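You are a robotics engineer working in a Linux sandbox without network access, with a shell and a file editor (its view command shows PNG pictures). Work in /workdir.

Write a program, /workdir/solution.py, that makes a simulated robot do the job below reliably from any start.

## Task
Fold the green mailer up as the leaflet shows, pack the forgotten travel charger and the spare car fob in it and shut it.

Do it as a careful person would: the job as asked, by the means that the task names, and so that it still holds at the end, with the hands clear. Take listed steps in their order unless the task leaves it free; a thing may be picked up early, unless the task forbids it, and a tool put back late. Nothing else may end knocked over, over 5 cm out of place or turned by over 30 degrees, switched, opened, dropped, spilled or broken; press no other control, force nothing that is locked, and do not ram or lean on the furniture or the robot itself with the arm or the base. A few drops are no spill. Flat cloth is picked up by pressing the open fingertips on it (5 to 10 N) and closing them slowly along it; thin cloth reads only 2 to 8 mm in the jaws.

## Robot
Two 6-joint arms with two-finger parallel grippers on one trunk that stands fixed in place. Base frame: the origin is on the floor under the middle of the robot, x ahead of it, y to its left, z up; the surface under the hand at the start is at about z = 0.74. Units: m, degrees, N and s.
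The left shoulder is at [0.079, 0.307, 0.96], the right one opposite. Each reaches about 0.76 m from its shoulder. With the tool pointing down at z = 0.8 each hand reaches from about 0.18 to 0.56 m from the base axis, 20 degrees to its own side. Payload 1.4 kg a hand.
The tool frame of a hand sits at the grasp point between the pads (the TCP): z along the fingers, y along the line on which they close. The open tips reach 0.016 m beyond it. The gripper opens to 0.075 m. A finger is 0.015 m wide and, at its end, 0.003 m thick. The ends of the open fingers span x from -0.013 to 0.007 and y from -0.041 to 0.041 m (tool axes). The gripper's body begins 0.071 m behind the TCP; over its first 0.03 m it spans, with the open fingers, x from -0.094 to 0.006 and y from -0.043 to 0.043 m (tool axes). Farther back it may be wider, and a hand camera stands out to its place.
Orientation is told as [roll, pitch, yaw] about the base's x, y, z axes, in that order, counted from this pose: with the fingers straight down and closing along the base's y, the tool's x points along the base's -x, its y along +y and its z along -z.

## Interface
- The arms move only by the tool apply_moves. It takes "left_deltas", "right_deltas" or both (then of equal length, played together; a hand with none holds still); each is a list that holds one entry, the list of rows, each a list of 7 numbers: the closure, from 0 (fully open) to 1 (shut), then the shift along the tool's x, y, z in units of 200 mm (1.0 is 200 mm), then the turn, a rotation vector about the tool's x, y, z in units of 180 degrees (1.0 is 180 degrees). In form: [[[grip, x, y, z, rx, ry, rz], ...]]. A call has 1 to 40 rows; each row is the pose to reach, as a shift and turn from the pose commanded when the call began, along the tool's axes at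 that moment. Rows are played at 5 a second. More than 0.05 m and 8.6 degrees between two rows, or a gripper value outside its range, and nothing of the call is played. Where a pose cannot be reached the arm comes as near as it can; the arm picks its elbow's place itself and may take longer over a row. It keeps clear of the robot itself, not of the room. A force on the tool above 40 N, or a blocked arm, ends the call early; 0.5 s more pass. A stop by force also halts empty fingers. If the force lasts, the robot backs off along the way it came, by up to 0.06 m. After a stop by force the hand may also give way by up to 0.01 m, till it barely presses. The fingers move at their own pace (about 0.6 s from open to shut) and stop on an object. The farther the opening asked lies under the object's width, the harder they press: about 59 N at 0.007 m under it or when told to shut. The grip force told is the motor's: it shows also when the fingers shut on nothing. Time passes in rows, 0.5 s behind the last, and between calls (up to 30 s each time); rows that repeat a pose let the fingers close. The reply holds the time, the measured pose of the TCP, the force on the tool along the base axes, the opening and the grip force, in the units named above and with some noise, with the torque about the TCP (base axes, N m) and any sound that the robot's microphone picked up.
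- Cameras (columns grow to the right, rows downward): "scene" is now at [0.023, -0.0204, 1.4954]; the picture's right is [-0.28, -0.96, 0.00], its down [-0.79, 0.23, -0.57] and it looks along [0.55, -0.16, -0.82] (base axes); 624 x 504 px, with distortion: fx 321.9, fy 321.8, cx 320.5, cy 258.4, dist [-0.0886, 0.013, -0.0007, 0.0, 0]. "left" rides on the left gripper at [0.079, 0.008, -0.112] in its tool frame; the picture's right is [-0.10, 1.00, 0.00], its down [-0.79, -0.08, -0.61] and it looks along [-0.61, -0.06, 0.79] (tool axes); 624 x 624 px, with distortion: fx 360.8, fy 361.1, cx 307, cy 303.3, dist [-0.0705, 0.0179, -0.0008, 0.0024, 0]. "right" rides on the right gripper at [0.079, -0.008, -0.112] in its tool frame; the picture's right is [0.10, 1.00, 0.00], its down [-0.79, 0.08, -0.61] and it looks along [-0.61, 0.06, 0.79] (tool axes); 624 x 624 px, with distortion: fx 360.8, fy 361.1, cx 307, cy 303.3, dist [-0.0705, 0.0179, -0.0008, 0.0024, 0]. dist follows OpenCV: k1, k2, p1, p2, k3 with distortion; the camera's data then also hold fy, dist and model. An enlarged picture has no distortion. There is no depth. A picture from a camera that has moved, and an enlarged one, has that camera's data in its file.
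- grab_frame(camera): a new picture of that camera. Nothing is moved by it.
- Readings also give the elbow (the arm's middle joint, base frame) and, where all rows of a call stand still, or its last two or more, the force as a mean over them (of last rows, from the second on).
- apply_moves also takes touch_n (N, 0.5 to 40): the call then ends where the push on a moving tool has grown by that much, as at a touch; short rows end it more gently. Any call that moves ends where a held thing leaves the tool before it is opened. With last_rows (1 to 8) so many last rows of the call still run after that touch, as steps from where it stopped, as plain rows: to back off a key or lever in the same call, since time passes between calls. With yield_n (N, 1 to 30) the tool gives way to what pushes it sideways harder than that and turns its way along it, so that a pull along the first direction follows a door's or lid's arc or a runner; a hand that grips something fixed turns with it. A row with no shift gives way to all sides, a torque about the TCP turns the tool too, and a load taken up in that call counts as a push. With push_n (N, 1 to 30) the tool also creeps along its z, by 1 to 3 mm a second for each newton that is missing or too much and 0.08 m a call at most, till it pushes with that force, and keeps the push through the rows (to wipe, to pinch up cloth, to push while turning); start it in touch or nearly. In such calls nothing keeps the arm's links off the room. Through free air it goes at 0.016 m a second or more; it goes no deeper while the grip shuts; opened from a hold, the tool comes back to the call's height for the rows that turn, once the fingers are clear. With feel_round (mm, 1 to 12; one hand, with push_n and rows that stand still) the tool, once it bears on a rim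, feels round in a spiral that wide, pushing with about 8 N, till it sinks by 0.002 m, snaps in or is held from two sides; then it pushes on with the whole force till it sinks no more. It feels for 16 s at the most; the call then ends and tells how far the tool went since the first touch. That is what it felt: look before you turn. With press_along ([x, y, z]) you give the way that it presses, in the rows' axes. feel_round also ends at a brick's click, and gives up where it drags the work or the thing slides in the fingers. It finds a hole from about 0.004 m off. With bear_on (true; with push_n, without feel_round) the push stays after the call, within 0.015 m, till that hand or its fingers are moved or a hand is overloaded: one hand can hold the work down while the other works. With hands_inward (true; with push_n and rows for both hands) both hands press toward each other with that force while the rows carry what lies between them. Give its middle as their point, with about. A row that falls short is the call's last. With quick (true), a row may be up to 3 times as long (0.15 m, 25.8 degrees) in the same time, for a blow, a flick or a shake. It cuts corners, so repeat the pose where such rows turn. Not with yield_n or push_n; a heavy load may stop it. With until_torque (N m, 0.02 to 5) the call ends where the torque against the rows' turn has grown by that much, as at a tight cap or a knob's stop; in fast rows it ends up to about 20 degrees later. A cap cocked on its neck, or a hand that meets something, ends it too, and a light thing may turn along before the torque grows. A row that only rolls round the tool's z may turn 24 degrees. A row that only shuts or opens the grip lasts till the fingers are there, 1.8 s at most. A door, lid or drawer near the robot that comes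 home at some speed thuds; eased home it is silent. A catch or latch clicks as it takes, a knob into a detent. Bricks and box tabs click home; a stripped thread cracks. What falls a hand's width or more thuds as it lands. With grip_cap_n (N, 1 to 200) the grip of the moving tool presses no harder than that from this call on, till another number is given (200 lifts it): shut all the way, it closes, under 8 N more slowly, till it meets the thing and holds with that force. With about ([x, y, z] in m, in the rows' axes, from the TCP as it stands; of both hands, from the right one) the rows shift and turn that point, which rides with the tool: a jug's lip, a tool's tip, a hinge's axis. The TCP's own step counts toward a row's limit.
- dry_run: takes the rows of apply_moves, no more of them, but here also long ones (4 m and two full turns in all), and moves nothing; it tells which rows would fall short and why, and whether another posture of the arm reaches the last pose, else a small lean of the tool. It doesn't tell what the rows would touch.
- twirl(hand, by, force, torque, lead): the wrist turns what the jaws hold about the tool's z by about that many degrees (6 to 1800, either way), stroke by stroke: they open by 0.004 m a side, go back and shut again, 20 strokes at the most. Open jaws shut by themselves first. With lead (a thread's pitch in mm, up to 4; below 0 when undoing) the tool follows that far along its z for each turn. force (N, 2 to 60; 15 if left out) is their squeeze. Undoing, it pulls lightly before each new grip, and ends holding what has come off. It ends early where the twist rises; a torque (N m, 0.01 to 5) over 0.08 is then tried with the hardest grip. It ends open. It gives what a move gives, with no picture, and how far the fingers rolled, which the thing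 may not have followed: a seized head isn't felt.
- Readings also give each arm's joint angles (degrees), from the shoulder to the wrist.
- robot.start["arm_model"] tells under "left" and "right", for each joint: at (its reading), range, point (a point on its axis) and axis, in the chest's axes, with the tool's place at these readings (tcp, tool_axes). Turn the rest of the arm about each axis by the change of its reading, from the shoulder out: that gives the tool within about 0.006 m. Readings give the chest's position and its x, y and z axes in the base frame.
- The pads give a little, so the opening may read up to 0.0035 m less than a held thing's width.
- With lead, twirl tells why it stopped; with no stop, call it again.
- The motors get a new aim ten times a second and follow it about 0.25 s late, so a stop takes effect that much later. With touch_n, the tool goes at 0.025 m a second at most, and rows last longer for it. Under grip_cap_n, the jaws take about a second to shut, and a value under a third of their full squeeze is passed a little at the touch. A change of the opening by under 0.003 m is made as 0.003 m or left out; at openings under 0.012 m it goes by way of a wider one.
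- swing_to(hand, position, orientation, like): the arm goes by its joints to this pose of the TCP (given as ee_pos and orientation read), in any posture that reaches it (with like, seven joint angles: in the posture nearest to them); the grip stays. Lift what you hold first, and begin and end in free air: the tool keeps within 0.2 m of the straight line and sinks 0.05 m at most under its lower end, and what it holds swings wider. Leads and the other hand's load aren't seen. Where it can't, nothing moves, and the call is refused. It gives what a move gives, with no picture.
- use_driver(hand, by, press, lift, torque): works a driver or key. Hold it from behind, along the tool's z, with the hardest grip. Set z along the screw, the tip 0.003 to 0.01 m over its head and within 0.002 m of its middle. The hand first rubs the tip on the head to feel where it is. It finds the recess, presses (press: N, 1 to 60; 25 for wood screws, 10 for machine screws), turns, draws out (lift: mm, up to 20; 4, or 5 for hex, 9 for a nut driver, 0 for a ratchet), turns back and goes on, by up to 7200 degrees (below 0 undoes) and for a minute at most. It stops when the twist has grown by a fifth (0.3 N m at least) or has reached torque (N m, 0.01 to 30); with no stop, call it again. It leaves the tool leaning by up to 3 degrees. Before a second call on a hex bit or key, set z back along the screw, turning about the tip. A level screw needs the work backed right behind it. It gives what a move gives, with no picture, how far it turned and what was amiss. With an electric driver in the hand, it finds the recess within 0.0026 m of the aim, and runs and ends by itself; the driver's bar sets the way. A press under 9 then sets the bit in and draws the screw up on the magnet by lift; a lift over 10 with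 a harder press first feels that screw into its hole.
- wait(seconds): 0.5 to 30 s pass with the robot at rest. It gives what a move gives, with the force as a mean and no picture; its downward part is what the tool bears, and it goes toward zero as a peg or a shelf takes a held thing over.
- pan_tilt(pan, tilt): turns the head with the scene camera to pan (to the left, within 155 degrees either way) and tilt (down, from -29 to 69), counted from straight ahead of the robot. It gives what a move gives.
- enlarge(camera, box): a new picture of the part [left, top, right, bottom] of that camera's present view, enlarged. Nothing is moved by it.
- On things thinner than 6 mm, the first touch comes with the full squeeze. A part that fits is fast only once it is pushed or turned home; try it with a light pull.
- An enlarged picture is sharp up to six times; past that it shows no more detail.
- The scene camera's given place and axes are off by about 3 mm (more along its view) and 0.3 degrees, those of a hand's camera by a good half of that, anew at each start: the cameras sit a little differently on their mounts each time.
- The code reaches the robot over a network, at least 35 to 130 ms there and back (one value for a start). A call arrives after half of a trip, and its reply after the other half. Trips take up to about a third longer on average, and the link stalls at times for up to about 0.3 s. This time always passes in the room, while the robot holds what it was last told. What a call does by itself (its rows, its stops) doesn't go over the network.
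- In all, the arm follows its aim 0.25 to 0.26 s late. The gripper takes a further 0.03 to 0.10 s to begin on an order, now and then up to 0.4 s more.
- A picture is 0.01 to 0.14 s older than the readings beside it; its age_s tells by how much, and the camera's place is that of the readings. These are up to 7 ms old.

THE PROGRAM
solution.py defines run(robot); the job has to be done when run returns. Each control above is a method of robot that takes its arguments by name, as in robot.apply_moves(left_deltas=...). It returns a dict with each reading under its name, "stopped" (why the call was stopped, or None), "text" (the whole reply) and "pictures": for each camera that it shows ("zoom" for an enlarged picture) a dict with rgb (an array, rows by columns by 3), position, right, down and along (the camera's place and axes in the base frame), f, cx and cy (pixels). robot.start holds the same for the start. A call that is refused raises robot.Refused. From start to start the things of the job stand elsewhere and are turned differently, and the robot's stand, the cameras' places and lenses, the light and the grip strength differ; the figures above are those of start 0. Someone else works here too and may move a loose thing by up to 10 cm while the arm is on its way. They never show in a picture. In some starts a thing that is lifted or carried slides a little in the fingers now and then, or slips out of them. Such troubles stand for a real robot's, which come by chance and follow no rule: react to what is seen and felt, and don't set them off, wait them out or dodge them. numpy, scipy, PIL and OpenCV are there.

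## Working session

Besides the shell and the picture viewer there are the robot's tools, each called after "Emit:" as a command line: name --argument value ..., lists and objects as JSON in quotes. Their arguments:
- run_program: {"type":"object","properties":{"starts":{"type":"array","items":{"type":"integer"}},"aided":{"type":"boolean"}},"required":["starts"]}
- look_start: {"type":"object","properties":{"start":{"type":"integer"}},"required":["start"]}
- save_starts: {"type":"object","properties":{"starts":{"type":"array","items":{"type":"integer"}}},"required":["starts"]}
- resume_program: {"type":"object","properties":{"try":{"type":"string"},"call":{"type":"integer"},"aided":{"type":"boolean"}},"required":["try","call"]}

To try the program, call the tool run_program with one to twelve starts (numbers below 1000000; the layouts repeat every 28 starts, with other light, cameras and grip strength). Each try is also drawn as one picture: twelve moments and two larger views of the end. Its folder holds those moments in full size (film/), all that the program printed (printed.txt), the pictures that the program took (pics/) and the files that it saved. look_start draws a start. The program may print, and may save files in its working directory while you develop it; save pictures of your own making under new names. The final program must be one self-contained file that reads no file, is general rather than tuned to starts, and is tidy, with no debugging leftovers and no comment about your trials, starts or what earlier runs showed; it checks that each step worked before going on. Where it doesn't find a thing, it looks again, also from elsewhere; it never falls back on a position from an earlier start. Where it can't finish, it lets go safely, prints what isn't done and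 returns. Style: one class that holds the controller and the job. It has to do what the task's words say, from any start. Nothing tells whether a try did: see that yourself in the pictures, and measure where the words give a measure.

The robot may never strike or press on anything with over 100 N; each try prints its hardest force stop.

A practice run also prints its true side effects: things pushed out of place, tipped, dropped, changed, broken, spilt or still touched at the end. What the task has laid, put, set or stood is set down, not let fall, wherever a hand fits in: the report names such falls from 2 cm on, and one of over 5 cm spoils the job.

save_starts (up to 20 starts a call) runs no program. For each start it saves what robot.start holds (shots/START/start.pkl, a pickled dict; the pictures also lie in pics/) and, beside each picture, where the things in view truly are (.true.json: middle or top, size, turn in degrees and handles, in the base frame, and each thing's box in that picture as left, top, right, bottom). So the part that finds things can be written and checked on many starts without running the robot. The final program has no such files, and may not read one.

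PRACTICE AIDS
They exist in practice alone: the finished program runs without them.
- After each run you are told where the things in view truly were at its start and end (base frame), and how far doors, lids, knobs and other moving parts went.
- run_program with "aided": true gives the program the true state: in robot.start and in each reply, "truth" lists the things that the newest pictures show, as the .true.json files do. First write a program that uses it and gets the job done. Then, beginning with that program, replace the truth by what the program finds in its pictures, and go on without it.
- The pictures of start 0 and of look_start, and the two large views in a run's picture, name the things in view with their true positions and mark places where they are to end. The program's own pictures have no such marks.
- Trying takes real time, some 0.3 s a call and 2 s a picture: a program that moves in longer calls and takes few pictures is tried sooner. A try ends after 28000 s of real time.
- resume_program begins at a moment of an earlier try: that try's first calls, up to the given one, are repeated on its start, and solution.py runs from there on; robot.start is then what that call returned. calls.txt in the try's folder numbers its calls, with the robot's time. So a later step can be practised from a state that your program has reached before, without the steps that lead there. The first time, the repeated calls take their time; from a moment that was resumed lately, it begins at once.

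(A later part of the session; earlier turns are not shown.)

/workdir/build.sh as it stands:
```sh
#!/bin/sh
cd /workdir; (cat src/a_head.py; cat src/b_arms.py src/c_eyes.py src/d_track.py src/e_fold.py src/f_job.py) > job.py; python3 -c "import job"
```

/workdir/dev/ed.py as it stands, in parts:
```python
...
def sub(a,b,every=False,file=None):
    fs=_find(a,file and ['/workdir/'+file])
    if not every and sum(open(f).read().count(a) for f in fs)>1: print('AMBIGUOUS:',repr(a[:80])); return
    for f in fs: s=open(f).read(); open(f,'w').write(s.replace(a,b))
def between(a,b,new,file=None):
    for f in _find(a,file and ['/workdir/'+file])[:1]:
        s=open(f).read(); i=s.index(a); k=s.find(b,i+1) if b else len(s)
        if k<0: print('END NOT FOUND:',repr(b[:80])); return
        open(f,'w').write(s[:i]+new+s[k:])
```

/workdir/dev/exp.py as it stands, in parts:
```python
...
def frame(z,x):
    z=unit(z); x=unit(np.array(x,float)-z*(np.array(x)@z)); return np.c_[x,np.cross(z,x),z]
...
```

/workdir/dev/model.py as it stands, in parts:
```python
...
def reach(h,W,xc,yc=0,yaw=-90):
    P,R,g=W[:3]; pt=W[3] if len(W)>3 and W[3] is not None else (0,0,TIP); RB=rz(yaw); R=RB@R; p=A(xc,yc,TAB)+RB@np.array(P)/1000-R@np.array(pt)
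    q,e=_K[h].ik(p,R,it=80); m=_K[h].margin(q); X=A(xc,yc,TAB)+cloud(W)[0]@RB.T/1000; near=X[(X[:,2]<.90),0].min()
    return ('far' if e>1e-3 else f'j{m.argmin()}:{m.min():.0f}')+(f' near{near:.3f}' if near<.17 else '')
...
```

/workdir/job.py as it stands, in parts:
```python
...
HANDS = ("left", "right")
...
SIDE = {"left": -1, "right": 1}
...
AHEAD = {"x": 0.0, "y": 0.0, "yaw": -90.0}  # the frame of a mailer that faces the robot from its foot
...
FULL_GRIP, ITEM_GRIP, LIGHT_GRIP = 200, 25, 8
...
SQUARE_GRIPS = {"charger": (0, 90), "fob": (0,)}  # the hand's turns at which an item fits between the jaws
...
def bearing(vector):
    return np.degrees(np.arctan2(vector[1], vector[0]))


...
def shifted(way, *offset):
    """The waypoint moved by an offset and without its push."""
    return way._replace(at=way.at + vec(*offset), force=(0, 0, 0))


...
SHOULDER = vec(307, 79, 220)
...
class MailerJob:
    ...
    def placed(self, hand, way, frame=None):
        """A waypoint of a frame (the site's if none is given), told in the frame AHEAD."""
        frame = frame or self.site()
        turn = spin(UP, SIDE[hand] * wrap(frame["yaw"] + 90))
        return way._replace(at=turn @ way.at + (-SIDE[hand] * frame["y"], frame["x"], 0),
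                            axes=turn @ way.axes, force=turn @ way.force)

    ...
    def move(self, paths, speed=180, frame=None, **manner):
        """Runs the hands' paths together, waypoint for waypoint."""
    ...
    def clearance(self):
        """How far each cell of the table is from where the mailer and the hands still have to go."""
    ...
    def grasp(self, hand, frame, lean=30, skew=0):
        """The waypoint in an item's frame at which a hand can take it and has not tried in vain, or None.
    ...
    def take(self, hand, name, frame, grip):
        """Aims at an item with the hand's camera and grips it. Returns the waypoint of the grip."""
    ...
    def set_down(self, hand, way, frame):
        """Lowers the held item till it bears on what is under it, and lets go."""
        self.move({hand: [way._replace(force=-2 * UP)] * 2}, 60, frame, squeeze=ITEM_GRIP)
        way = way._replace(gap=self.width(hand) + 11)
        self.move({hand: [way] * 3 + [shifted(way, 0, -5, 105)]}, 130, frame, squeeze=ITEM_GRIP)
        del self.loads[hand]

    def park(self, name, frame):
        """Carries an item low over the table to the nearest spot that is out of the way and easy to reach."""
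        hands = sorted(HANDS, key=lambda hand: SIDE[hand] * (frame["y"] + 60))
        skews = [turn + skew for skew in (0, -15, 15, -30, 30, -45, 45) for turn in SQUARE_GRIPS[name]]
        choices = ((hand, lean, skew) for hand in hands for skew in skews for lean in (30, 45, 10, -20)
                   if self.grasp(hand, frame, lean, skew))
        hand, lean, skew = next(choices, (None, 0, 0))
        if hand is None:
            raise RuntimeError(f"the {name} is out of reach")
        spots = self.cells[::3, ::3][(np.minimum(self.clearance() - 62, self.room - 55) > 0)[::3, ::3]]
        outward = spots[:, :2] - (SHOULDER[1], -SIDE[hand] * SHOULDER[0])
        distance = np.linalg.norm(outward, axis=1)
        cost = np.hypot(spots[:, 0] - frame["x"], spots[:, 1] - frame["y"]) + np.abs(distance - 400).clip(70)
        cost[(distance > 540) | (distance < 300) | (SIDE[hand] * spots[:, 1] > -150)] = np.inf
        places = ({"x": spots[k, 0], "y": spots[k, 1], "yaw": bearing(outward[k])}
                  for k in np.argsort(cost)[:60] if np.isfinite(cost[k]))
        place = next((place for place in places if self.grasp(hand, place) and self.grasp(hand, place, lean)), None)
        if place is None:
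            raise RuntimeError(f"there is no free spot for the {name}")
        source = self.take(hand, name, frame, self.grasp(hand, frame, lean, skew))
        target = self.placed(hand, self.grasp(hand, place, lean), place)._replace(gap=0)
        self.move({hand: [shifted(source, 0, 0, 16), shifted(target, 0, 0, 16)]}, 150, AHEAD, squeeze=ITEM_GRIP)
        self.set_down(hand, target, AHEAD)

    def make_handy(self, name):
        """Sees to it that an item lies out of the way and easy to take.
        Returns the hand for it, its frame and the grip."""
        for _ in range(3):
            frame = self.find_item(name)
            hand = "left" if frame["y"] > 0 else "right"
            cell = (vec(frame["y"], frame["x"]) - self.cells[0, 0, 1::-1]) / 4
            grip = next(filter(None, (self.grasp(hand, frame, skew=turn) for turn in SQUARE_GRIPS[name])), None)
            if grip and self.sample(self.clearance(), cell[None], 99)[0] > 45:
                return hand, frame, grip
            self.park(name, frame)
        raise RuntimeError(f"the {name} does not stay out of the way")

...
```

```bash
cd /workdir; ls; ls tmp | head -100
```

```text
build.sh
dev
job.py
mkdev.sh
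pics
runs
shots
solution.py
src
start0
tmp
a.png
blank.png
c1.py
c2.py
chk.py
chk2.py
close.pkl
close_r.pkl
d1.py
f0.txt
f1.txt
f2.txt
fake_all.txt
fallback_065.py
fallback_066.py
fallback_069.py
farreach.py
farreach2.py
g1.py
g2.py
g3.py
g4.py
g5.py
geo.py
i1.py
i2.py
i3.pkl
i3.py
i4.py
i5.py
i5.txt
i6.py
i7.py
i8.py
i9.py
itemset.pkl
itemset.py
j1.py
j2.py
j3.py
j4.py
jobx.py
k1.py
leaf.png
lean.py
m0.png
m1.png
m1.py
m12.png
m24.png
mem.txt
mont.py
packed.py
qs.py
qs2.py
r1.py
r2.py
r3.py
rect.png
s1.py
s2.py
sprung.py
src_052
src_055
src_060
src_061
src_065
src_066
src_066a
src_069
src_075
src_081
t1.py
t2.py
t3.py
t4.py
t5.py
t6.py
t7.py
w1.py
w2.py
w3.py
w4.py
w5.py
w6.py
w7.py
w8.py
```

```bash
cd /workdir && ./build.sh; cp job.py solution.py; cat src/a_head.py; cat src/f_job.py
```

```text
"""Fold the green mailer, pack the travel charger and the car fob in it and shut it.

Lengths are in mm, angles in degrees and forces in N. Paths are given in the mailer's frame (u to
its right, v toward the lid, z up from the table). Each is written for the right hand and is
mirrored when the left hand runs it.
"""
import re
from collections import namedtuple

import cv2
import numpy as np
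from scipy.ndimage import binary_fill_holes, map_coordinates
from scipy.optimize import least_squares
from scipy.spatial.transform import Rotation

HANDS = ("left", "right")
OTHER = {"left": "right", "right": "left"}
SIDE = {"left": -1, "right": 1}
U, V, UP = np.eye(3)
TABLE = 740.0
AHEAD = {"x": 0.0, "y": 0.0, "yaw": -90.0}  # the frame of a mailer that faces the robot from its foot

TIP = 16.0  # the fingertips lie this far beyond the TCP
PALM = (6, 0, -71)  # the edge of the gripper's body between the fingers' roots, on the camera's side
OPEN = 75.0
FULL_GRIP, ITEM_GRIP, LIGHT_GRIP = 200, 25, 8
HEAD_TILT = 60
JOINTS = [0, 1, 3, 4, 5, 6]  # the entries of a joint reading that belong to real joints
STIFFNESS = 1000 * np.array([75, 75, 70, 10.5, 11, 10])  # of these joints, in N mm per radian

CARD = 3.0
HALF_WIDTH, HALF_DEPTH, WALL, RIM, LID, TUCK = 96.2, 57.5, 67.1, 6.9, 111.7, 59.7
ITEMS = {"charger": (50, 42, 20), "fob": (74, 36, 17)}
SQUARE_GRIPS = {"charger": (0, 90), "fob": (0,)}  # the hand's turns at which an item fits between the jaws

# A waypoint: `point` of the tool is to be `at` a place and to push there with `force`.
Way = namedtuple("Way", "at axes gap point force", defaults=(0.0, (0, 0, TIP), (0, 0, 0)))
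Hold = namedtuple("Hold", "hand part way frame")
Step = namedtuple("Step", "what action ranges test tries", defaults=({}, None, 3))

# Poses (u, v, z and the arguments of `tool`) from which the hands' cameras look at the flat mailer.
FIRST_SIGHTS = ((140, 380, 84, -60), (140, 400, 84, 0), (160, 380, 84, -90, 0, 35), (120, 420, 104, -50, 25),
                (140, 320, 84, -100))
SECOND_SIGHTS = ((200, 390, 70, -90, 0, 55), (170, 400, 120, 0, 30), (110, 380, 110, -90, 25))


def vec(*values):
    return np.array(values, float)


def unit(vector):
    return vector / np.maximum(np.linalg.norm(vector, axis=-1, keepdims=True), 1e-9)


def wrap(angle):
    return (angle + 180) % 360 - 180


def heading(angle):
    return vec(np.cos(np.radians(angle)), np.sin(np.radians(angle)), 0)


def bearing(vector):
    return np.degrees(np.arctan2(vector[1], vector[0]))


def spin(axis, angle=1.0):
    """The matrix that turns about `axis` by `angle` times the axis' length."""
    return cv2.Rodrigues(np.radians(angle) * np.asarray(axis, float))[0]


def turn_of(matrix):
    return np.degrees(Rotation.from_matrix(matrix).as_rotvec())


def tool(camera, lean=0.0, tilt=0.0, toward=0.0):
    """Fingers down with the camera on bearing `camera`; the hand leans toward the camera by
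    `lean` and then toward the bearing `toward` by `tilt`."""
    upright = np.column_stack([heading(camera), heading(camera - 90), -UP])
    return spin(heading(toward + 90), tilt) @ spin(heading(camera + 90), lean) @ upright


def shifted(way, *offset):
    """The waypoint moved by an offset and without its push."""
    return way._replace(at=way.at + vec(*offset), force=(0, 0, 0))


def backed(way, distance):
    """The waypoint drawn back along the fingers."""
    return shifted(way, *(-distance * way.axes[:, 2]))


def turned(way, matrix, centre):
    return way._replace(at=matrix @ (way.at - vec(*centre)) + centre, axes=matrix @ way.axes)


def mirrored(way):
    world, hand = vec(-1, 1, 1), vec(1, -1, 1)
    return Way(world * way.at, world[:, None] * way.axes * hand, way.gap, hand * way.point,
               world * way.force)


def along_chain(direction, hinge, lengths, angles, distance):
    """The point at a distance along the outer face of panels that are folded up one after the other
    from a hinge of the base, and the inward normal there."""
    point, slope = hinge * direction + CARD / 2 * UP, 0.0
    for length, angle in zip((*lengths, np.inf), angles):
        slope += np.radians(angle)
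        point = point + min(distance, length) * (np.cos(slope) * direction + np.sin(slope) * UP)
        distance -= length
        if distance <= 0:
            break
    inward = np.cos(slope) * UP - np.sin(slope) * direction
    return point - CARD / 2 * inward, inward


def sprung_back(bends):
    """The angles at which creases come to rest after they have been bent this far."""
    return 0.6 * (vec(*bends) - 11)


def on_lid(way, back, lid, tuck=0.0):
    """A waypoint given for an upright back wall, lid and tuck flap, moved along with their creases."""
    for angle, height in ((tuck, WALL + LID), (lid, WALL), (back - 90, 0)):
        way = turned(way, spin(U, angle), (0, HALF_DEPTH, CARD / 2 + height))
    return way


def cut_pattern():
    """The mailer's panels: name -> (parent, point on the crease, direction away from it, outline)."""
    def both(half):
        return half + [(-u, v) for u, v in half[::-1]]

    panels = {
        "base": (None, None, None, both([(96.2, -57.5), (96.2, 57.5)])),
        "front": ("base", -57.5 * V, -V, both([(93, -123.1), (93, -57.5)])),
        "back": ("base", 57.5 * V, V, both([(93, 57.5), (93, 124.6)])),
        "lid": ("back", 124.6 * V, V, both([(84.8, 124.6), (84.8, 236.3)])),
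        "tuck": ("lid", 236.3 * V, V, both([(80, 236.3), (80, 276), (77, 286), (70, 293), (60, 296)])),
    }
    ear = [(93, 60.5), (142.5, 60.5), (145.8, 64), (145.8, 107.5), (121, 121), (93, 122.5)]
    flaps = {
        "front ear": ("front", [(u, -v) for u, v in ear[::-1]]),
        "back ear": ("back", ear),
        "wing": ("lid", [(84.8, 126.5), (95, 127.5), (105, 132), (115, 139.5), (125, 150), (134, 161),
                         (142.3, 173.5), (142.3, 208.5), (84.8, 228.5)]),
        "outer": ("base", [(96.2, -58.5), (163.3, -58.5), (163.3, 58.5), (96.2, 58.5)]),
        "rim": ("{} outer", [(163.3, -54.7), (170.2, -54.7), (170.2, 54.7), (163.3, 54.7)]),
        "inner": ("{} rim", [(170.2, -54.7), (234.5, -51.5), (234.5, 51.5), (170.2, 54.7)]),
    }
    for hand, sign in SIDE.items():
        for name, (parent, outline) in flaps.items():
            panels[f"{hand} {name}"] = (parent.format(hand), sign * outline[0][0] * U, sign * U,
                                        [(sign * u, v) for u, v in outline[::sign]])
    return {name: (*panel[:3], np.array([(u, v, 0.0) for u, v in panel[3]]))
            for name, panel in panels.items()}


PANELS = cut_pattern()
CREASES = [name for name in PANELS if name != "base"]
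CAMERA_SHIFT, CAMERA_TURN = ("dx", "dy", "dz"), ("rx", "ry", "rz")
LABEL = np.array([(-58, 145, 0), (58, 145, 0), (58, 219, 0), (-58, 219, 0)]) - CARD / 2 * UP  # outside the lid

SHOULDER = vec(307, 79, 220)
REST = Way(vec(490, 290, 200), tool(-90))
LID_CORNER = Way(vec(58, HALF_DEPTH, 164), tool(0, 45))
FRONT_WALL = Way(vec(30, -HALF_DEPTH, 43), tool(0, 35))
ASTRIDE_SIDE = Way(vec(92.3, 33, 27), tool(-90, 47), 0, (5, 0, TIP))
BEHIND_BOX = Way(vec(160, 100, 120), tool(0, 45))
SIDE_VIEW = Way(vec(186, -30, 258), tool(0, 42))

# The stages in which a side is rolled in. Each entry holds the angles of its parts, then the hand's tilt
# and lean, the gap of the jaws and their push.
SIDE_PARTS = ("outer", "rim", "inner")
ROLL = ((((15, 6, 6), 60, 0, 0, 0.3), ((35, 10, 10), 60, 10, 0, 0.5), ((55, 18, 15), 50, 26, 0, 0.7)),
        (((75, 28, 24), 35, 40, 35, 0.8), ((88, 38, 34), 20, 45, 75, 1)),
        (((90, 46, 44), 12, 46, 75, 1.1), ((90, 57, 55), 8, 47, 75, 1.3)),
        (((90, 68, 66), 4, 47, 55, 1.5), ((90, 80, 78), 0, 47, 32, 1.5)))
# The stages in which the tuck flap is pushed in: the angles of the lid and the flap, the near finger's distance
# from the crease, the hand's push on the flap, the jaws' gap, and the far finger's push down on the lid.
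TUCK_PUSHES = ((49, 73, 48, 1.3), (54, 84, 48, 2), (52, 97, 43, 2.6, 62), (50, 111, 38, 2.8, 46, 0.3),
               (56, 111, 38, 1.8, 46, 1.2), (63, 111, 37, 1, 46, 2.2), (69, 110, 34, 0.6, 43, 2.8),
               (73, 107, 30, 0.5, 42, 3.2), (75, 100, 27, 0.2, 43, 3.5), (74, 91, 28, 0, 50, 3.2))
DOUBLED = {"front ear": 90, "back ear": 90, "outer": 90, "rim": 82, "inner": 98}


    # ------------------------------------------------------------------ the job

    def steps(self):
        """The job's steps, each as: what it is, the action (given the number of tries so far), the creases
        that it moves with the ranges to search for them, and the test of its result."""
        def at_least(name, angle):
            return lambda: self.mailer[name] > angle

        first, second = self.lid_hand, OTHER[self.lid_hand]
        yield Step("learn where the hands truly are", lambda _: self.calibrate(FIRST_SIGHTS))
        for name in ITEMS:
            yield Step(f"clear the {name} out of the way", lambda _, name=name: self.make_handy(name), tries=6)
        yield Step("turn the flat mailer sideways", lambda _: self.drag(), {}, lambda: self.near_goal(12, 4.5), 10)
        yield Step("learn where the hands are over it", lambda _: self.calibrate(SECOND_SIGHTS))
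        yield Step("kink the front wall", lambda tries: self.pry(second, 116, 23 + 2 * tries),
                   {"front": (0, 30)}, at_least("front", 6.5), 5)
        yield Step("kink the tuck flap", lambda tries: self.pry(first, 296, 25 + 2 * tries),
                   {"tuck": (0, 30)}, at_least("tuck", 6.5), 5)
        yield Step("raise the back wall", lambda _: self.raise_back_wall(), {"back": (0, 100)}, at_least("back", 66))
        yield Step("raise the front wall", lambda _: self.raise_front_wall(),
                   {"front": (0, 100)}, at_least("front", 74))
        self.goal = dict(AHEAD, x=397)
        yield Step("turn the mailer to the front", lambda _: self.turn_round(), {"back": (55, 95)},
                   lambda: self.near_goal(25, 8))
        for hand, wall in ((second, "front"), (first, "front"), (first, "back"), (second, "back")):
            ear = f"{hand} {wall} ear"
            yield Step(f"fold in the {ear}", lambda tries, hand=hand, wall=wall: self.fold_ear(hand, wall, 6 * tries),
                       {ear: (0, 130)}, at_least(ear, 82))
        self.goal = dict(AHEAD, x=388)
        for hand in (second, first):
            yield Step(f"roll in the {hand} side", lambda _, hand=hand: self.roll_side(hand),
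                       {f"{hand} outer": (0, 92), f"{hand} rim": (0, 70), f"{hand} inner": (0, 70)}, tries=5)
        for name in ITEMS:
            yield Step(f"pack the {name}", lambda _, name=name: self.pack(name), tries=5)
        for hand in HANDS:
            yield Step(f"bend the {hand} wing", lambda tries, hand=hand: self.bend_wing(hand, 5 * tries),
                       {f"{hand} wing": (0, 130)}, at_least(f"{hand} wing", 87))
        yield Step("bend the tuck flap", lambda _: self.kink_tuck("left"))
        self.fixed.update(("front", "back", "left wing", "right wing"))
        self.mailer.update(front=89.0, back=90.0)
        yield Step("shut the lid", lambda _: self.work_on_lid("left"), {"lid": (0, 94), "tuck": (30, 110)},
                   lambda: self.lid_pressed and self.mailer["lid"] > 88, 12)

    def attempt(self, step):
        """Does a step till it is seen to have worked, or as often as it may be tried."""
        for tries in range(step.tries):
            try:
                step.action(tries)
                self.look(step.ranges)
                acted = True
            except RuntimeError as trouble:
                print(f"{step.what}: {trouble}")
                self.withdraw()
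                self.look(step.ranges)
                acted = False
            if step.test() if step.test else acted:
                return
        raise RuntimeError("it did not work in several tries")

    def run(self):
        doing = "find the mailer"
        try:
            self.survey()
            for step in self.steps():
                doing = step.what
                self.attempt(step)
            self.rest()
            print("The mailer is folded, packed and shut.")
        except RuntimeError as trouble:
            print(f"Not done: {doing} and all after it ({trouble}).")
            self.withdraw()


def run(robot):
    MailerJob(robot).run()
```

```bash
cd /workdir && cat tmp/r1.py; echo ------; cat tmp/s2.py; echo -----; cat dev/fake.py; echo ----; cat tmp/j3.py; ls runs | tail -16
```

```text
import sys,pickle; sys.path[:0]=['/workdir']
from job import *
class R: start=pickle.load(open('/workdir/shots/300/start.pkl','rb'))
j=MailerJob(R); j.can_go=lambda h,p:min(j.plan(h,w)[1] for w in p)>=5
for leans in ((30,45,10),(30,45,10,-10),(30,45,10,-20)):
  print(leans)
  for y in (210,350,420,500):
    line=f'y{y}: '
    for x in (170,210,250):
        line+=f' x{x}:'
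        for yaw in (-10,35,80,125):
            fr=dict(x=x,y=y,yaw=yaw)
            c=next(((h,l,s) for h in ('left',) for s in (0,-15,15,-30,30,-45,45) for l in leans if j.grasp(h,fr,l,s)),None); line+=' '+('-' if c is None else 'ok' if c==('left',30,0) else f'{c[1]}/{c[2]}')
    print(line)
------
from s1 import *
j,v=setup('081_start5057',None); j.can_go=lambda h,p:min(j.plan(h,w)[1] for w in p)>=5
rng=np.random.default_rng(0); fr=dict(x=550,y=-478,yaw=73)
for t in range(8):
    j.errors['right'][:6]=rng.normal(size=6)*(t>0)*np.repeat([1.5,3],3)
    c=next(((s,l) for s in (0,-15,15,-30,30,-45,45) for l in (30,45,10,-20) if j.grasp('right',fr,l,s)),None)
    print(c,[bool(j.grasp('right',dict(x=x,y=-480,yaw=bearing(vec(x-79,-173,0))),c[1])) for x in (520,480,440,400)])
-----
"""offline run of job.py: kinematics only. usage: fake.py START[,START] [audit]"""
import sys,pickle,json,os,time
sys.path.insert(0,'/workdir'); sys.path.insert(0,'/workdir/dev')
from job import *
import job
from model import hand_pts,poly_d,tube
from scipy.spatial import cKDTree
np.set_printoptions(precision=0,suppress=True,linewidth=200)
class Robot:
    class Refused(Exception): pass
    def __init__(s,k): s.start=pickle.load(open(f'/workdir/shots/{k}/start.pkl','rb'))
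END={'kink the front':{'front':11},'kink the tuck':{'tuck':12},'raise the back':{'back':78},'raise the front':{'front':84},'turn the mailer to':{'back':71},'bend the tuck':{'tuck':44},'lower':{'lid':48},'curl':{'tuck':63},'tuck the':{'lid':68,'tuck':104},'press the lid':{'lid':90,'tuck':90}}
class Fake(MailerJob):
    def __init__(s,k,audit=False):
        MailerJob.__init__(s,Robot(k)); s.k=k; s.audit=audit; s.t=0; s.reading=dict(s.reading); s.w=2
        T={t['name'].split()[-1]:t for t in json.load(open(f'/workdir/shots/{k}/pics/000_scene.true.json'))['things']}
        if 'fob' not in T: T['fob']=dict(centre=[.5,-.55],yaw=30)
        f=lambda t:dict(x=1000*t['centre'][0],y=1000*t['centre'][1],yaw=t['yaw'])
        s.it={n:f(T[n]) for n in ITEMS}; s.m0=dict(dict.fromkeys(CREASES,0.),**f(T['mailer'])); s.packed=set(); s.q=dict(s.posture); s.low=(99,''); s.what=''; s.end={}; s.slow=False; s.log=[]
        s.scene=s.take_view('scene',s.reading['pictures']['scene']); s.cur=None; s.hits={}; s.n=0
    def call(s,name,**kw):
        s.t+=kw.get('seconds',.2); return dict(text='',stopped=None)
    def grab(s): return s.scene
    def find_blank(s,v): return dict(s.m0)
    def look(s,r=None):
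        if r is not None: s.mailer.update(s.end)
    def relocate(s): pass
    def look_from_side(s,h): s.move({h:[SIDE_VIEW]}); s.stand_by(h)
    def train_lid(s,h): s.end=END['lower']; MailerJob.train_lid(s,h)
    def curl_tuck(s,h): s.end=END['curl']; MailerJob.curl_tuck(s,h)
    def tuck_in(s,h): s.end=END['tuck the']; MailerJob.tuck_in(s,h)
    def press_lid(s,h): s.end=END['press the lid']; MailerJob.press_lid(s,h)
    def read_table(s,v):
        MailerJob.read_table(s,v); s.back_limit=max(665,s.front_edge+470); c=s.cells; s.room=np.minimum.reduce([c[...,0]-s.front_edge,s.back_limit-c[...,0],480-c[...,1],c[...,1]+580]).clip(0)
    def sight_blank(s,h): s.sightings[h].append(0)
    def fit_errors(s,h): return [0]*len(s.sightings[h])
    def find_item(s,n): s.rest(); s.cur=n; return s.it[n]
    def hand_view(s,h): pass
    def is_gone(s,*a): return False
    def item_candidates(s,v,n): return []
    def fit_item(s,v,n,*a): return s.it[n],.9
    def take(s,h,n,*a):
        s.w=ITEMS[n][1]; R=a[1].axes; s.log.append(f'take {n[0]}{h[0]} cam{bearing(R[:,0]):.0f} lean{np.degrees(np.arccos(-R[2,2])):.0f} at({a[0]["x"]:.0f},{a[0]["y"]:.0f},{a[0]["yaw"]:.0f})'); return MailerJob.take(s,h,n,*a)
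    def set_down(s,h,way,frame):
        if frame is None: s.packed.add(s.cur); s.it[s.cur]=dict(x=0,y=0,yaw=0)
        else:
            w=mirrored(way) if h=='left' else way; s.it[s.cur]=dict(x=w.at[1],y=-w.at[0],yaw=bearing(w.axes[:,0])-90); s.log.append(f'parked {vec(w.at[1],-w.at[0])}')
        MailerJob.set_down(s,h,way,frame); s.w=2
    def is_packed(s,n): return n in s.packed
    def width(s,h): return 70 if s.what.startswith('kink') else 8.5 if s.what.startswith('roll') else s.w
    def read_pose(s,h): return s.command[h][:2] if hasattr(s,'command') else MailerJob.read_pose(s,h)
    def where(s,h,point=(0,0,TIP),frame=None):
        keep=s.command[h]; s.command[h]=(*s.ideal[h][:2],keep[2]); r=MailerJob.where(s,h,point,frame); s.command[h]=keep; return r
    def withdraw(s):
        if s.what: raise SystemError(s.what)
    def attempt(s,step):
        s.what=step.what; s.slow=False; s.n=0
        s.end=next((dict(v) for k,v in END.items() if step.what.startswith(k)),{})
        if step.what.endswith(('ear','wing')): s.end={step.what.split('the ')[1]:93}
        MailerJob.attempt(s,step)
        if s.audit: print(f'{s.t:.0f} {step.what}')
    def move(s,paths,speed=180,frame=None,**kw):
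        if s.what.startswith('roll') and kw.get('partly') and 'squeeze' in kw: s.clicks+=2
        s.n+=1; s.ideal=getattr(s,'ideal',dict(s.command)); goals={}
        for h,p in paths.items():
            goals[h]=[]
            for w in p+p[-1:]*(max(map(len,paths.values()))-len(p)):
                q,m=s.plan(h,s.placed(h,w,frame)); s.joints_for(h,s.placed(h,w,frame))
                if m<3: print('  MARGIN',s.k,s.what,s.n,h,round(m),s.placed(h,w,frame).at,q)
                if m<s.low[0]: s.low=(round(m),s.what,s.n)
                q=s.joints_for(h,s.placed(h,w._replace(force=(0,0,0)),frame)); goals[h].append((*s.forward(h,q)[:2],w.gap))
        s.goals=goals; s.speed=speed; MailerJob.move(s,paths,speed,frame,**kw)
    def play(s,goals,speed,**kw):
        rows={h:[] for h in goals}
        for leg in zip(*s.goals.values()):
            st=[s.ideal[h] for h in goals]; tr=[turn_of(a[1].T@g[1]) for a,g in zip(st,leg)]
            n=int(np.ceil(max(1,*(np.linalg.norm(t)/min(8,speed/10) for t in tr),*(5*np.linalg.norm(g[0]-a[0])/speed for a,g in zip(st,leg))))); s.t+=n*.2
            n*=2 if s.audit else 1
            for h,a,g,t in zip(goals,st,leg,tr):
                rows[h]+=[(a[0]+f*(g[0]-a[0]),a[1]@spin(t,f),g[2]) for f in np.arange(1,n+1)/n]; s.ideal[h]=g
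        s.t+=.6
        for h in goals: s.command[h]=goals[h][-1]
        if speed<=120: s.slow=True
        hits={}; N=len(rows[h])
        def note(k,d,i):
            if k not in hits or d<hits[k][0]: hits[k]=(d,i)
        for i in range(N):
            C={}
            for h in HANDS:
                if h in rows:
                    keep=s.posture[h]; s.posture[h]=s.q[h]; q,m=s.inverse(h,*rows[h][i][:2]); s.posture[h]=keep
                    if m<1: note(f'{h[0]}:IK',m,i)
                    if m>-99: s.q[h]=q
                C[h]=s.cloud(h,s.q[h],rows[h][i][2] if h in rows else s.ideal[h][2])
                if h not in rows: continue
                X,L=C[h]; k=(X[:,2]<900)&(X[:,2]>780)
                if k.any() and X[k,0].min()<165: note(h[0]+':plate',X[k,0].min()-150,i)
                j=np.where(np.isin(L,('tip','fin')),1e4,X[:,2]).argmin()
                if X[j,2]<748: note(f'{h[0]}:table/{L[j]}',X[j,2]-740,i)
                k=(X[:,2]<1050)&(np.abs(X[:,1])<200)
                if k.any() and X[k,0].max()>650: note(h[0]+':leaflet',665-X[k,0].max(),i)
                for n,f in s.it.items():
                    if n==s.cur and s.what.endswith((n,'way')): continue
                    d=np.linalg.norm((np.abs((X-(f['x'],f['y'],750))@spin(UP,f['yaw']))-vec(*ITEMS[n])/2).clip(0),axis=1).min()
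                    if d<12: note(f'{h[0]}:{n}',d,i)
                if s.audit and s.mailer and speed>120:
                    for nm,(R,t) in s.panel_frames({**s.mailer,**(s.end if s.slow else {})}).items():
                        Y=(X-t)@R; k=np.abs(Y[:,2])<14
                        if not k.any(): continue
                        d=np.hypot(poly_d(PANELS[nm][3][:,:2],Y[k,:2]),Y[k,2])-1.5
                        for part in set(L[k][d<8]): note(f'{h[0]}:{nm}/{part}',d[L[k]==part].min(),i)
            if np.linalg.norm(C['left'][0][0]-C['right'][0][0])<450:
                d,j=cKDTree(C['left'][0]).query(C['right'][0],distance_upper_bound=30); m=d.argmin()
                if d[m]<30: note(f"arms {C['left'][1][j[m]]}/{C['right'][1][m]}",d[m],i)
        if hits: print(f'  {s.k} {s.what} [{s.n}/{N}]',', '.join(f'{k} {d:.0f}@{i}' for k,(d,i) in hits.items()))
    HP={}
    def cloud(s,h,q,w):
        arm=s.arms[h]; turn,shift,P,W=np.eye(3),np.zeros(3),[],[]
        for p,a,c in zip(arm['points'],arm['axes'],q-arm['at']):
            P.append(turn@p+shift); W.append(turn@a); st=spin(a,c); shift,turn=shift+turn@(p-st@p),turn@st
        p,R=turn@arm['tcp']+shift,turn@arm['tool']; w=round(w/5)*5
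        if w not in s.HP: X,L=hand_pts(w); k=(L!='wrist')|(X[:,2]>-170); s.HP[w]=(X[k],L[k])
        X,L=s.HP[w]
        if not s.audit: return p+X[::3]@R.T,L[::3]
        j5=p+R@vec(-44,0,-166); o=unit(P[4]-j5); T=lambda a,b,r:1000*tube(a/1000,b/1000,r/1000)
        parts=[('fore',T(P[2],P[3],36)),('j4',T(P[3]-45*W[3],P[3]+45*W[3],34)),('j45',T(P[3],j5,33)),('motor',T(j5,j5+85*o,33))]
        return np.vstack([p+X@R.T]+[x for _,x in parts]),np.concatenate([L]+[[n]*len(x) for n,x in parts])
if __name__=='__main__':
    for k in (range(28) if sys.argv[1]=='all' else map(int,sys.argv[1].split(','))):
        j=Fake(k,len(sys.argv)>2)
        try: j.run()
        except SystemError as e: print('FAILED',k,e)
        print(k,'t%.0f'%j.t,'edge',j.front_edge,j.back_limit,j.low,j.log,flush=True)
----
import sys; sys.path[:0]=['/workdir','/workdir/dev','/workdir/tmp']
from pics import *
ds=sorted(glob.glob(f'runs/{sys.argv[1]}_start*')); ims=[];L=[]
for d in ds:
    fs=sorted(glob.glob(d+'/pics/*_zoom.png'),key=lambda f:int(os.path.basename(f).split('_')[0]))
    sc=sorted(glob.glob(d+'/pics/*_scene.png'),key=lambda f:int(os.path.basename(f).split('_')[0])); n=int(os.path.basename(sc[-1]).split('_')[0])
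    after=[f for f in fs if int(os.path.basename(f).split('_')[0])>n]
    F=[json.load(open(f[:-4]+'.json'))['f'] for f in after[:8]]
    k=[i for i in range(1,len(F)) if F[i]>1.15*F[i-1]][-1]
    ims+= [cv2.imread(after[k]),cv2.imread(fs[-1])]; L+=[d[-4:]+' packed',d[-4:]+' end']
montage(ims,6,325,L)
078_start4048
079_start4048
080_start4048
081_start5041
081_start5043
081_start5045
081_start5047
081_start5049
081_start5050
081_start5051
081_start5052
081_start5053
081_start5054
081_start5056
081_start5057
082_start5057
```

```bash
cd /workdir && PYTHONPATH=dev python3 - <<'X'
from ed import *
between('    def park(self, name, frame):', '    def make_handy(self, name):', '''    def free_place(self, hand, frame, lean):
        """The nearest place to an item that is out of the way, where the hand can set it down at this lean
        and easily take it again, or None."""
        spots = self.cells[::3, ::3][(np.minimum(self.clearance() - 62, self.room - 55) > 0)[::3, ::3]]
        outward = spots[:, :2] - (SHOULDER[1], -SIDE[hand] * SHOULDER[0])
        distance = np.linalg.norm(outward, axis=1)
        cost = np.hypot(spots[:, 0] - frame["x"], spots[:, 1] - frame["y"]) + np.abs(distance - 400).clip(70)
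        cost[(distance > 540) | (distance < 300) | (SIDE[hand] * spots[:, 1] > -150)] = np.inf
        order = np.argsort(cost)[:np.isfinite(cost).sum()]
        places = ({"x": spots[k, 0], "y": spots[k, 1], "yaw": bearing(outward[k])}
                  for k in (*order[:20], *order[20:600:10]))
        return next((place for place in places if self.grasp(hand, place, lean) and self.grasp(hand, place)), None)

    def ways_to_park(self, name, frame):
        """Yields the hand, its grip on an item, a free place and its grip there, the plainest grips first."""
        skews = [turn + skew for skew in (0, -15, 15, -30, 30, -45, 45) for turn in SQUARE_GRIPS[name]]
        for hand in sorted(HANDS, key=lambda hand: SIDE[hand] * (frame["y"] + 60)):
            no_place = set()
            for skew, lean in (*product(skews, (30, 45, 10)), *product(skews, (-20,))):
                grip = lean not in no_place and self.grasp(hand, frame, lean, skew)
                place = grip and self.free_place(hand, frame, lean)
                if place:
                    yield hand, grip, place, self.grasp(hand, place, lean)
                elif grip:
                    no_place.add(lean)

    def park(self, name, frame):
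        """Carries an item low over the table to the nearest spot that is out of the way and easy to reach."""
        hand, grip, place, last_grip = next(self.ways_to_park(name, frame), [None] * 4)
        if last_grip is None:
            raise RuntimeError(f"the {name} is out of reach or there is no free spot for it")
        source = self.take(hand, name, frame, grip)
        target = self.placed(hand, last_grip, place)._replace(gap=0)
        self.move({hand: [shifted(source, 0, 0, 16), shifted(target, 0, 0, 16)]}, 150, AHEAD, squeeze=ITEM_GRIP)
        self.set_down(hand, target, AHEAD)

''')
sub('from collections import namedtuple\n','from collections import namedtuple\nfrom itertools import product\n')
X
./build.sh; grep -n "def make_handy" -B5 job.py | head -20; awk 'length>120' job.py; cat tmp/s1.py; cat dev/ed.py
```

```text
1064-        source = self.take(hand, name, frame, grip)
1065-        target = self.placed(hand, last_grip, place)._replace(gap=0)
1066-        self.move({hand: [shifted(source, 0, 0, 16), shifted(target, 0, 0, 16)]}, 150, AHEAD, squeeze=ITEM_GRIP)
1067-        self.set_down(hand, target, AHEAD)
1068-
1069:    def make_handy(self, name):
import sys,pickle; sys.path[:0]=['/workdir','/workdir/dev']
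from job import *; from pics import *
def setup(run,mailer):
    class R: start=pickle.load(open('/workdir/shots/300/start.pkl','rb'))
    j=MailerJob(R); d=f'/workdir/runs/{run}/pics/'
    v=j.take_view('scene',load(d+'004_scene.png')); j.mailer=j.find_blank(v); v=j.overview=j.take_view('scene',load(d+'005_scene.png'))
    j.mailer=j.refine(v,j.mailer,{'x':10,'y':10,'yaw':3})[0]; j.read_table(v)
    j.lid_hand = "right" if abs(wrap(j.mailer["yaw"])) > 90 else "left"
    j.goal = {"x": np.clip(j.front_edge + 80, 397, 420), "y": 40 * SIDE[j.lid_hand], "yaw": -90 - 90 * SIDE[j.lid_hand]}
    return j,v
def draw(j,v):
    im=j.table_map(v,v['rgb'],0).clip(0,255).astype('u1')[...,::-1].copy(); o=im.copy()
    o[j.room==0]=o[j.room==0]//2+np.array([0,0,110],'u1'); ok=np.minimum(j.clearance()-62,j.room-55)>0; o[ok]=o[ok]//2+np.array([120,0,0],'u1')
    return [cv2.resize(i[::-1,::-1],None,fx=2,fy=2,interpolation=cv2.INTER_NEAREST) for i in (im,o)]
if __name__=='__main__':
    out=[]
    for run in sys.argv[1:]:
        j,v=setup(run,None); print(run,{k:round(j.mailer[k]) for k in('x','y','yaw')},j.goal,j.front_edge,j.back_limit,v['wood']); out.append(np.hstack(draw(j,v)))
    cv2.imwrite('/workdir/tmp/a.png',np.vstack(out))
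"""sub(old,new[,all]) / between(start,end,new): edit whichever src file holds the text; warns and goes on"""
import glob
def _find(a,files=None):
    fs=[f for f in (files or sorted(glob.glob('/workdir/src/*.py'))) if a in open(f).read()]
    if not fs: print('NOT FOUND:',repr(a[:80]))
    return fs
def sub(a,b,every=False,file=None):
    fs=_find(a,file and ['/workdir/'+file])
    if not every and sum(open(f).read().count(a) for f in fs)>1: print('AMBIGUOUS:',repr(a[:80])); return
    for f in fs: s=open(f).read(); open(f,'w').write(s.replace(a,b))
def between(a,b,new,file=None):
    for f in _find(a,file and ['/workdir/'+file])[:1]:
        s=open(f).read(); i=s.index(a); k=s.find(b,i+1) if b else len(s)
        if k<0: print('END NOT FOUND:',repr(b[:80])); return
        open(f,'w').write(s[:i]+new+s[k:])
```

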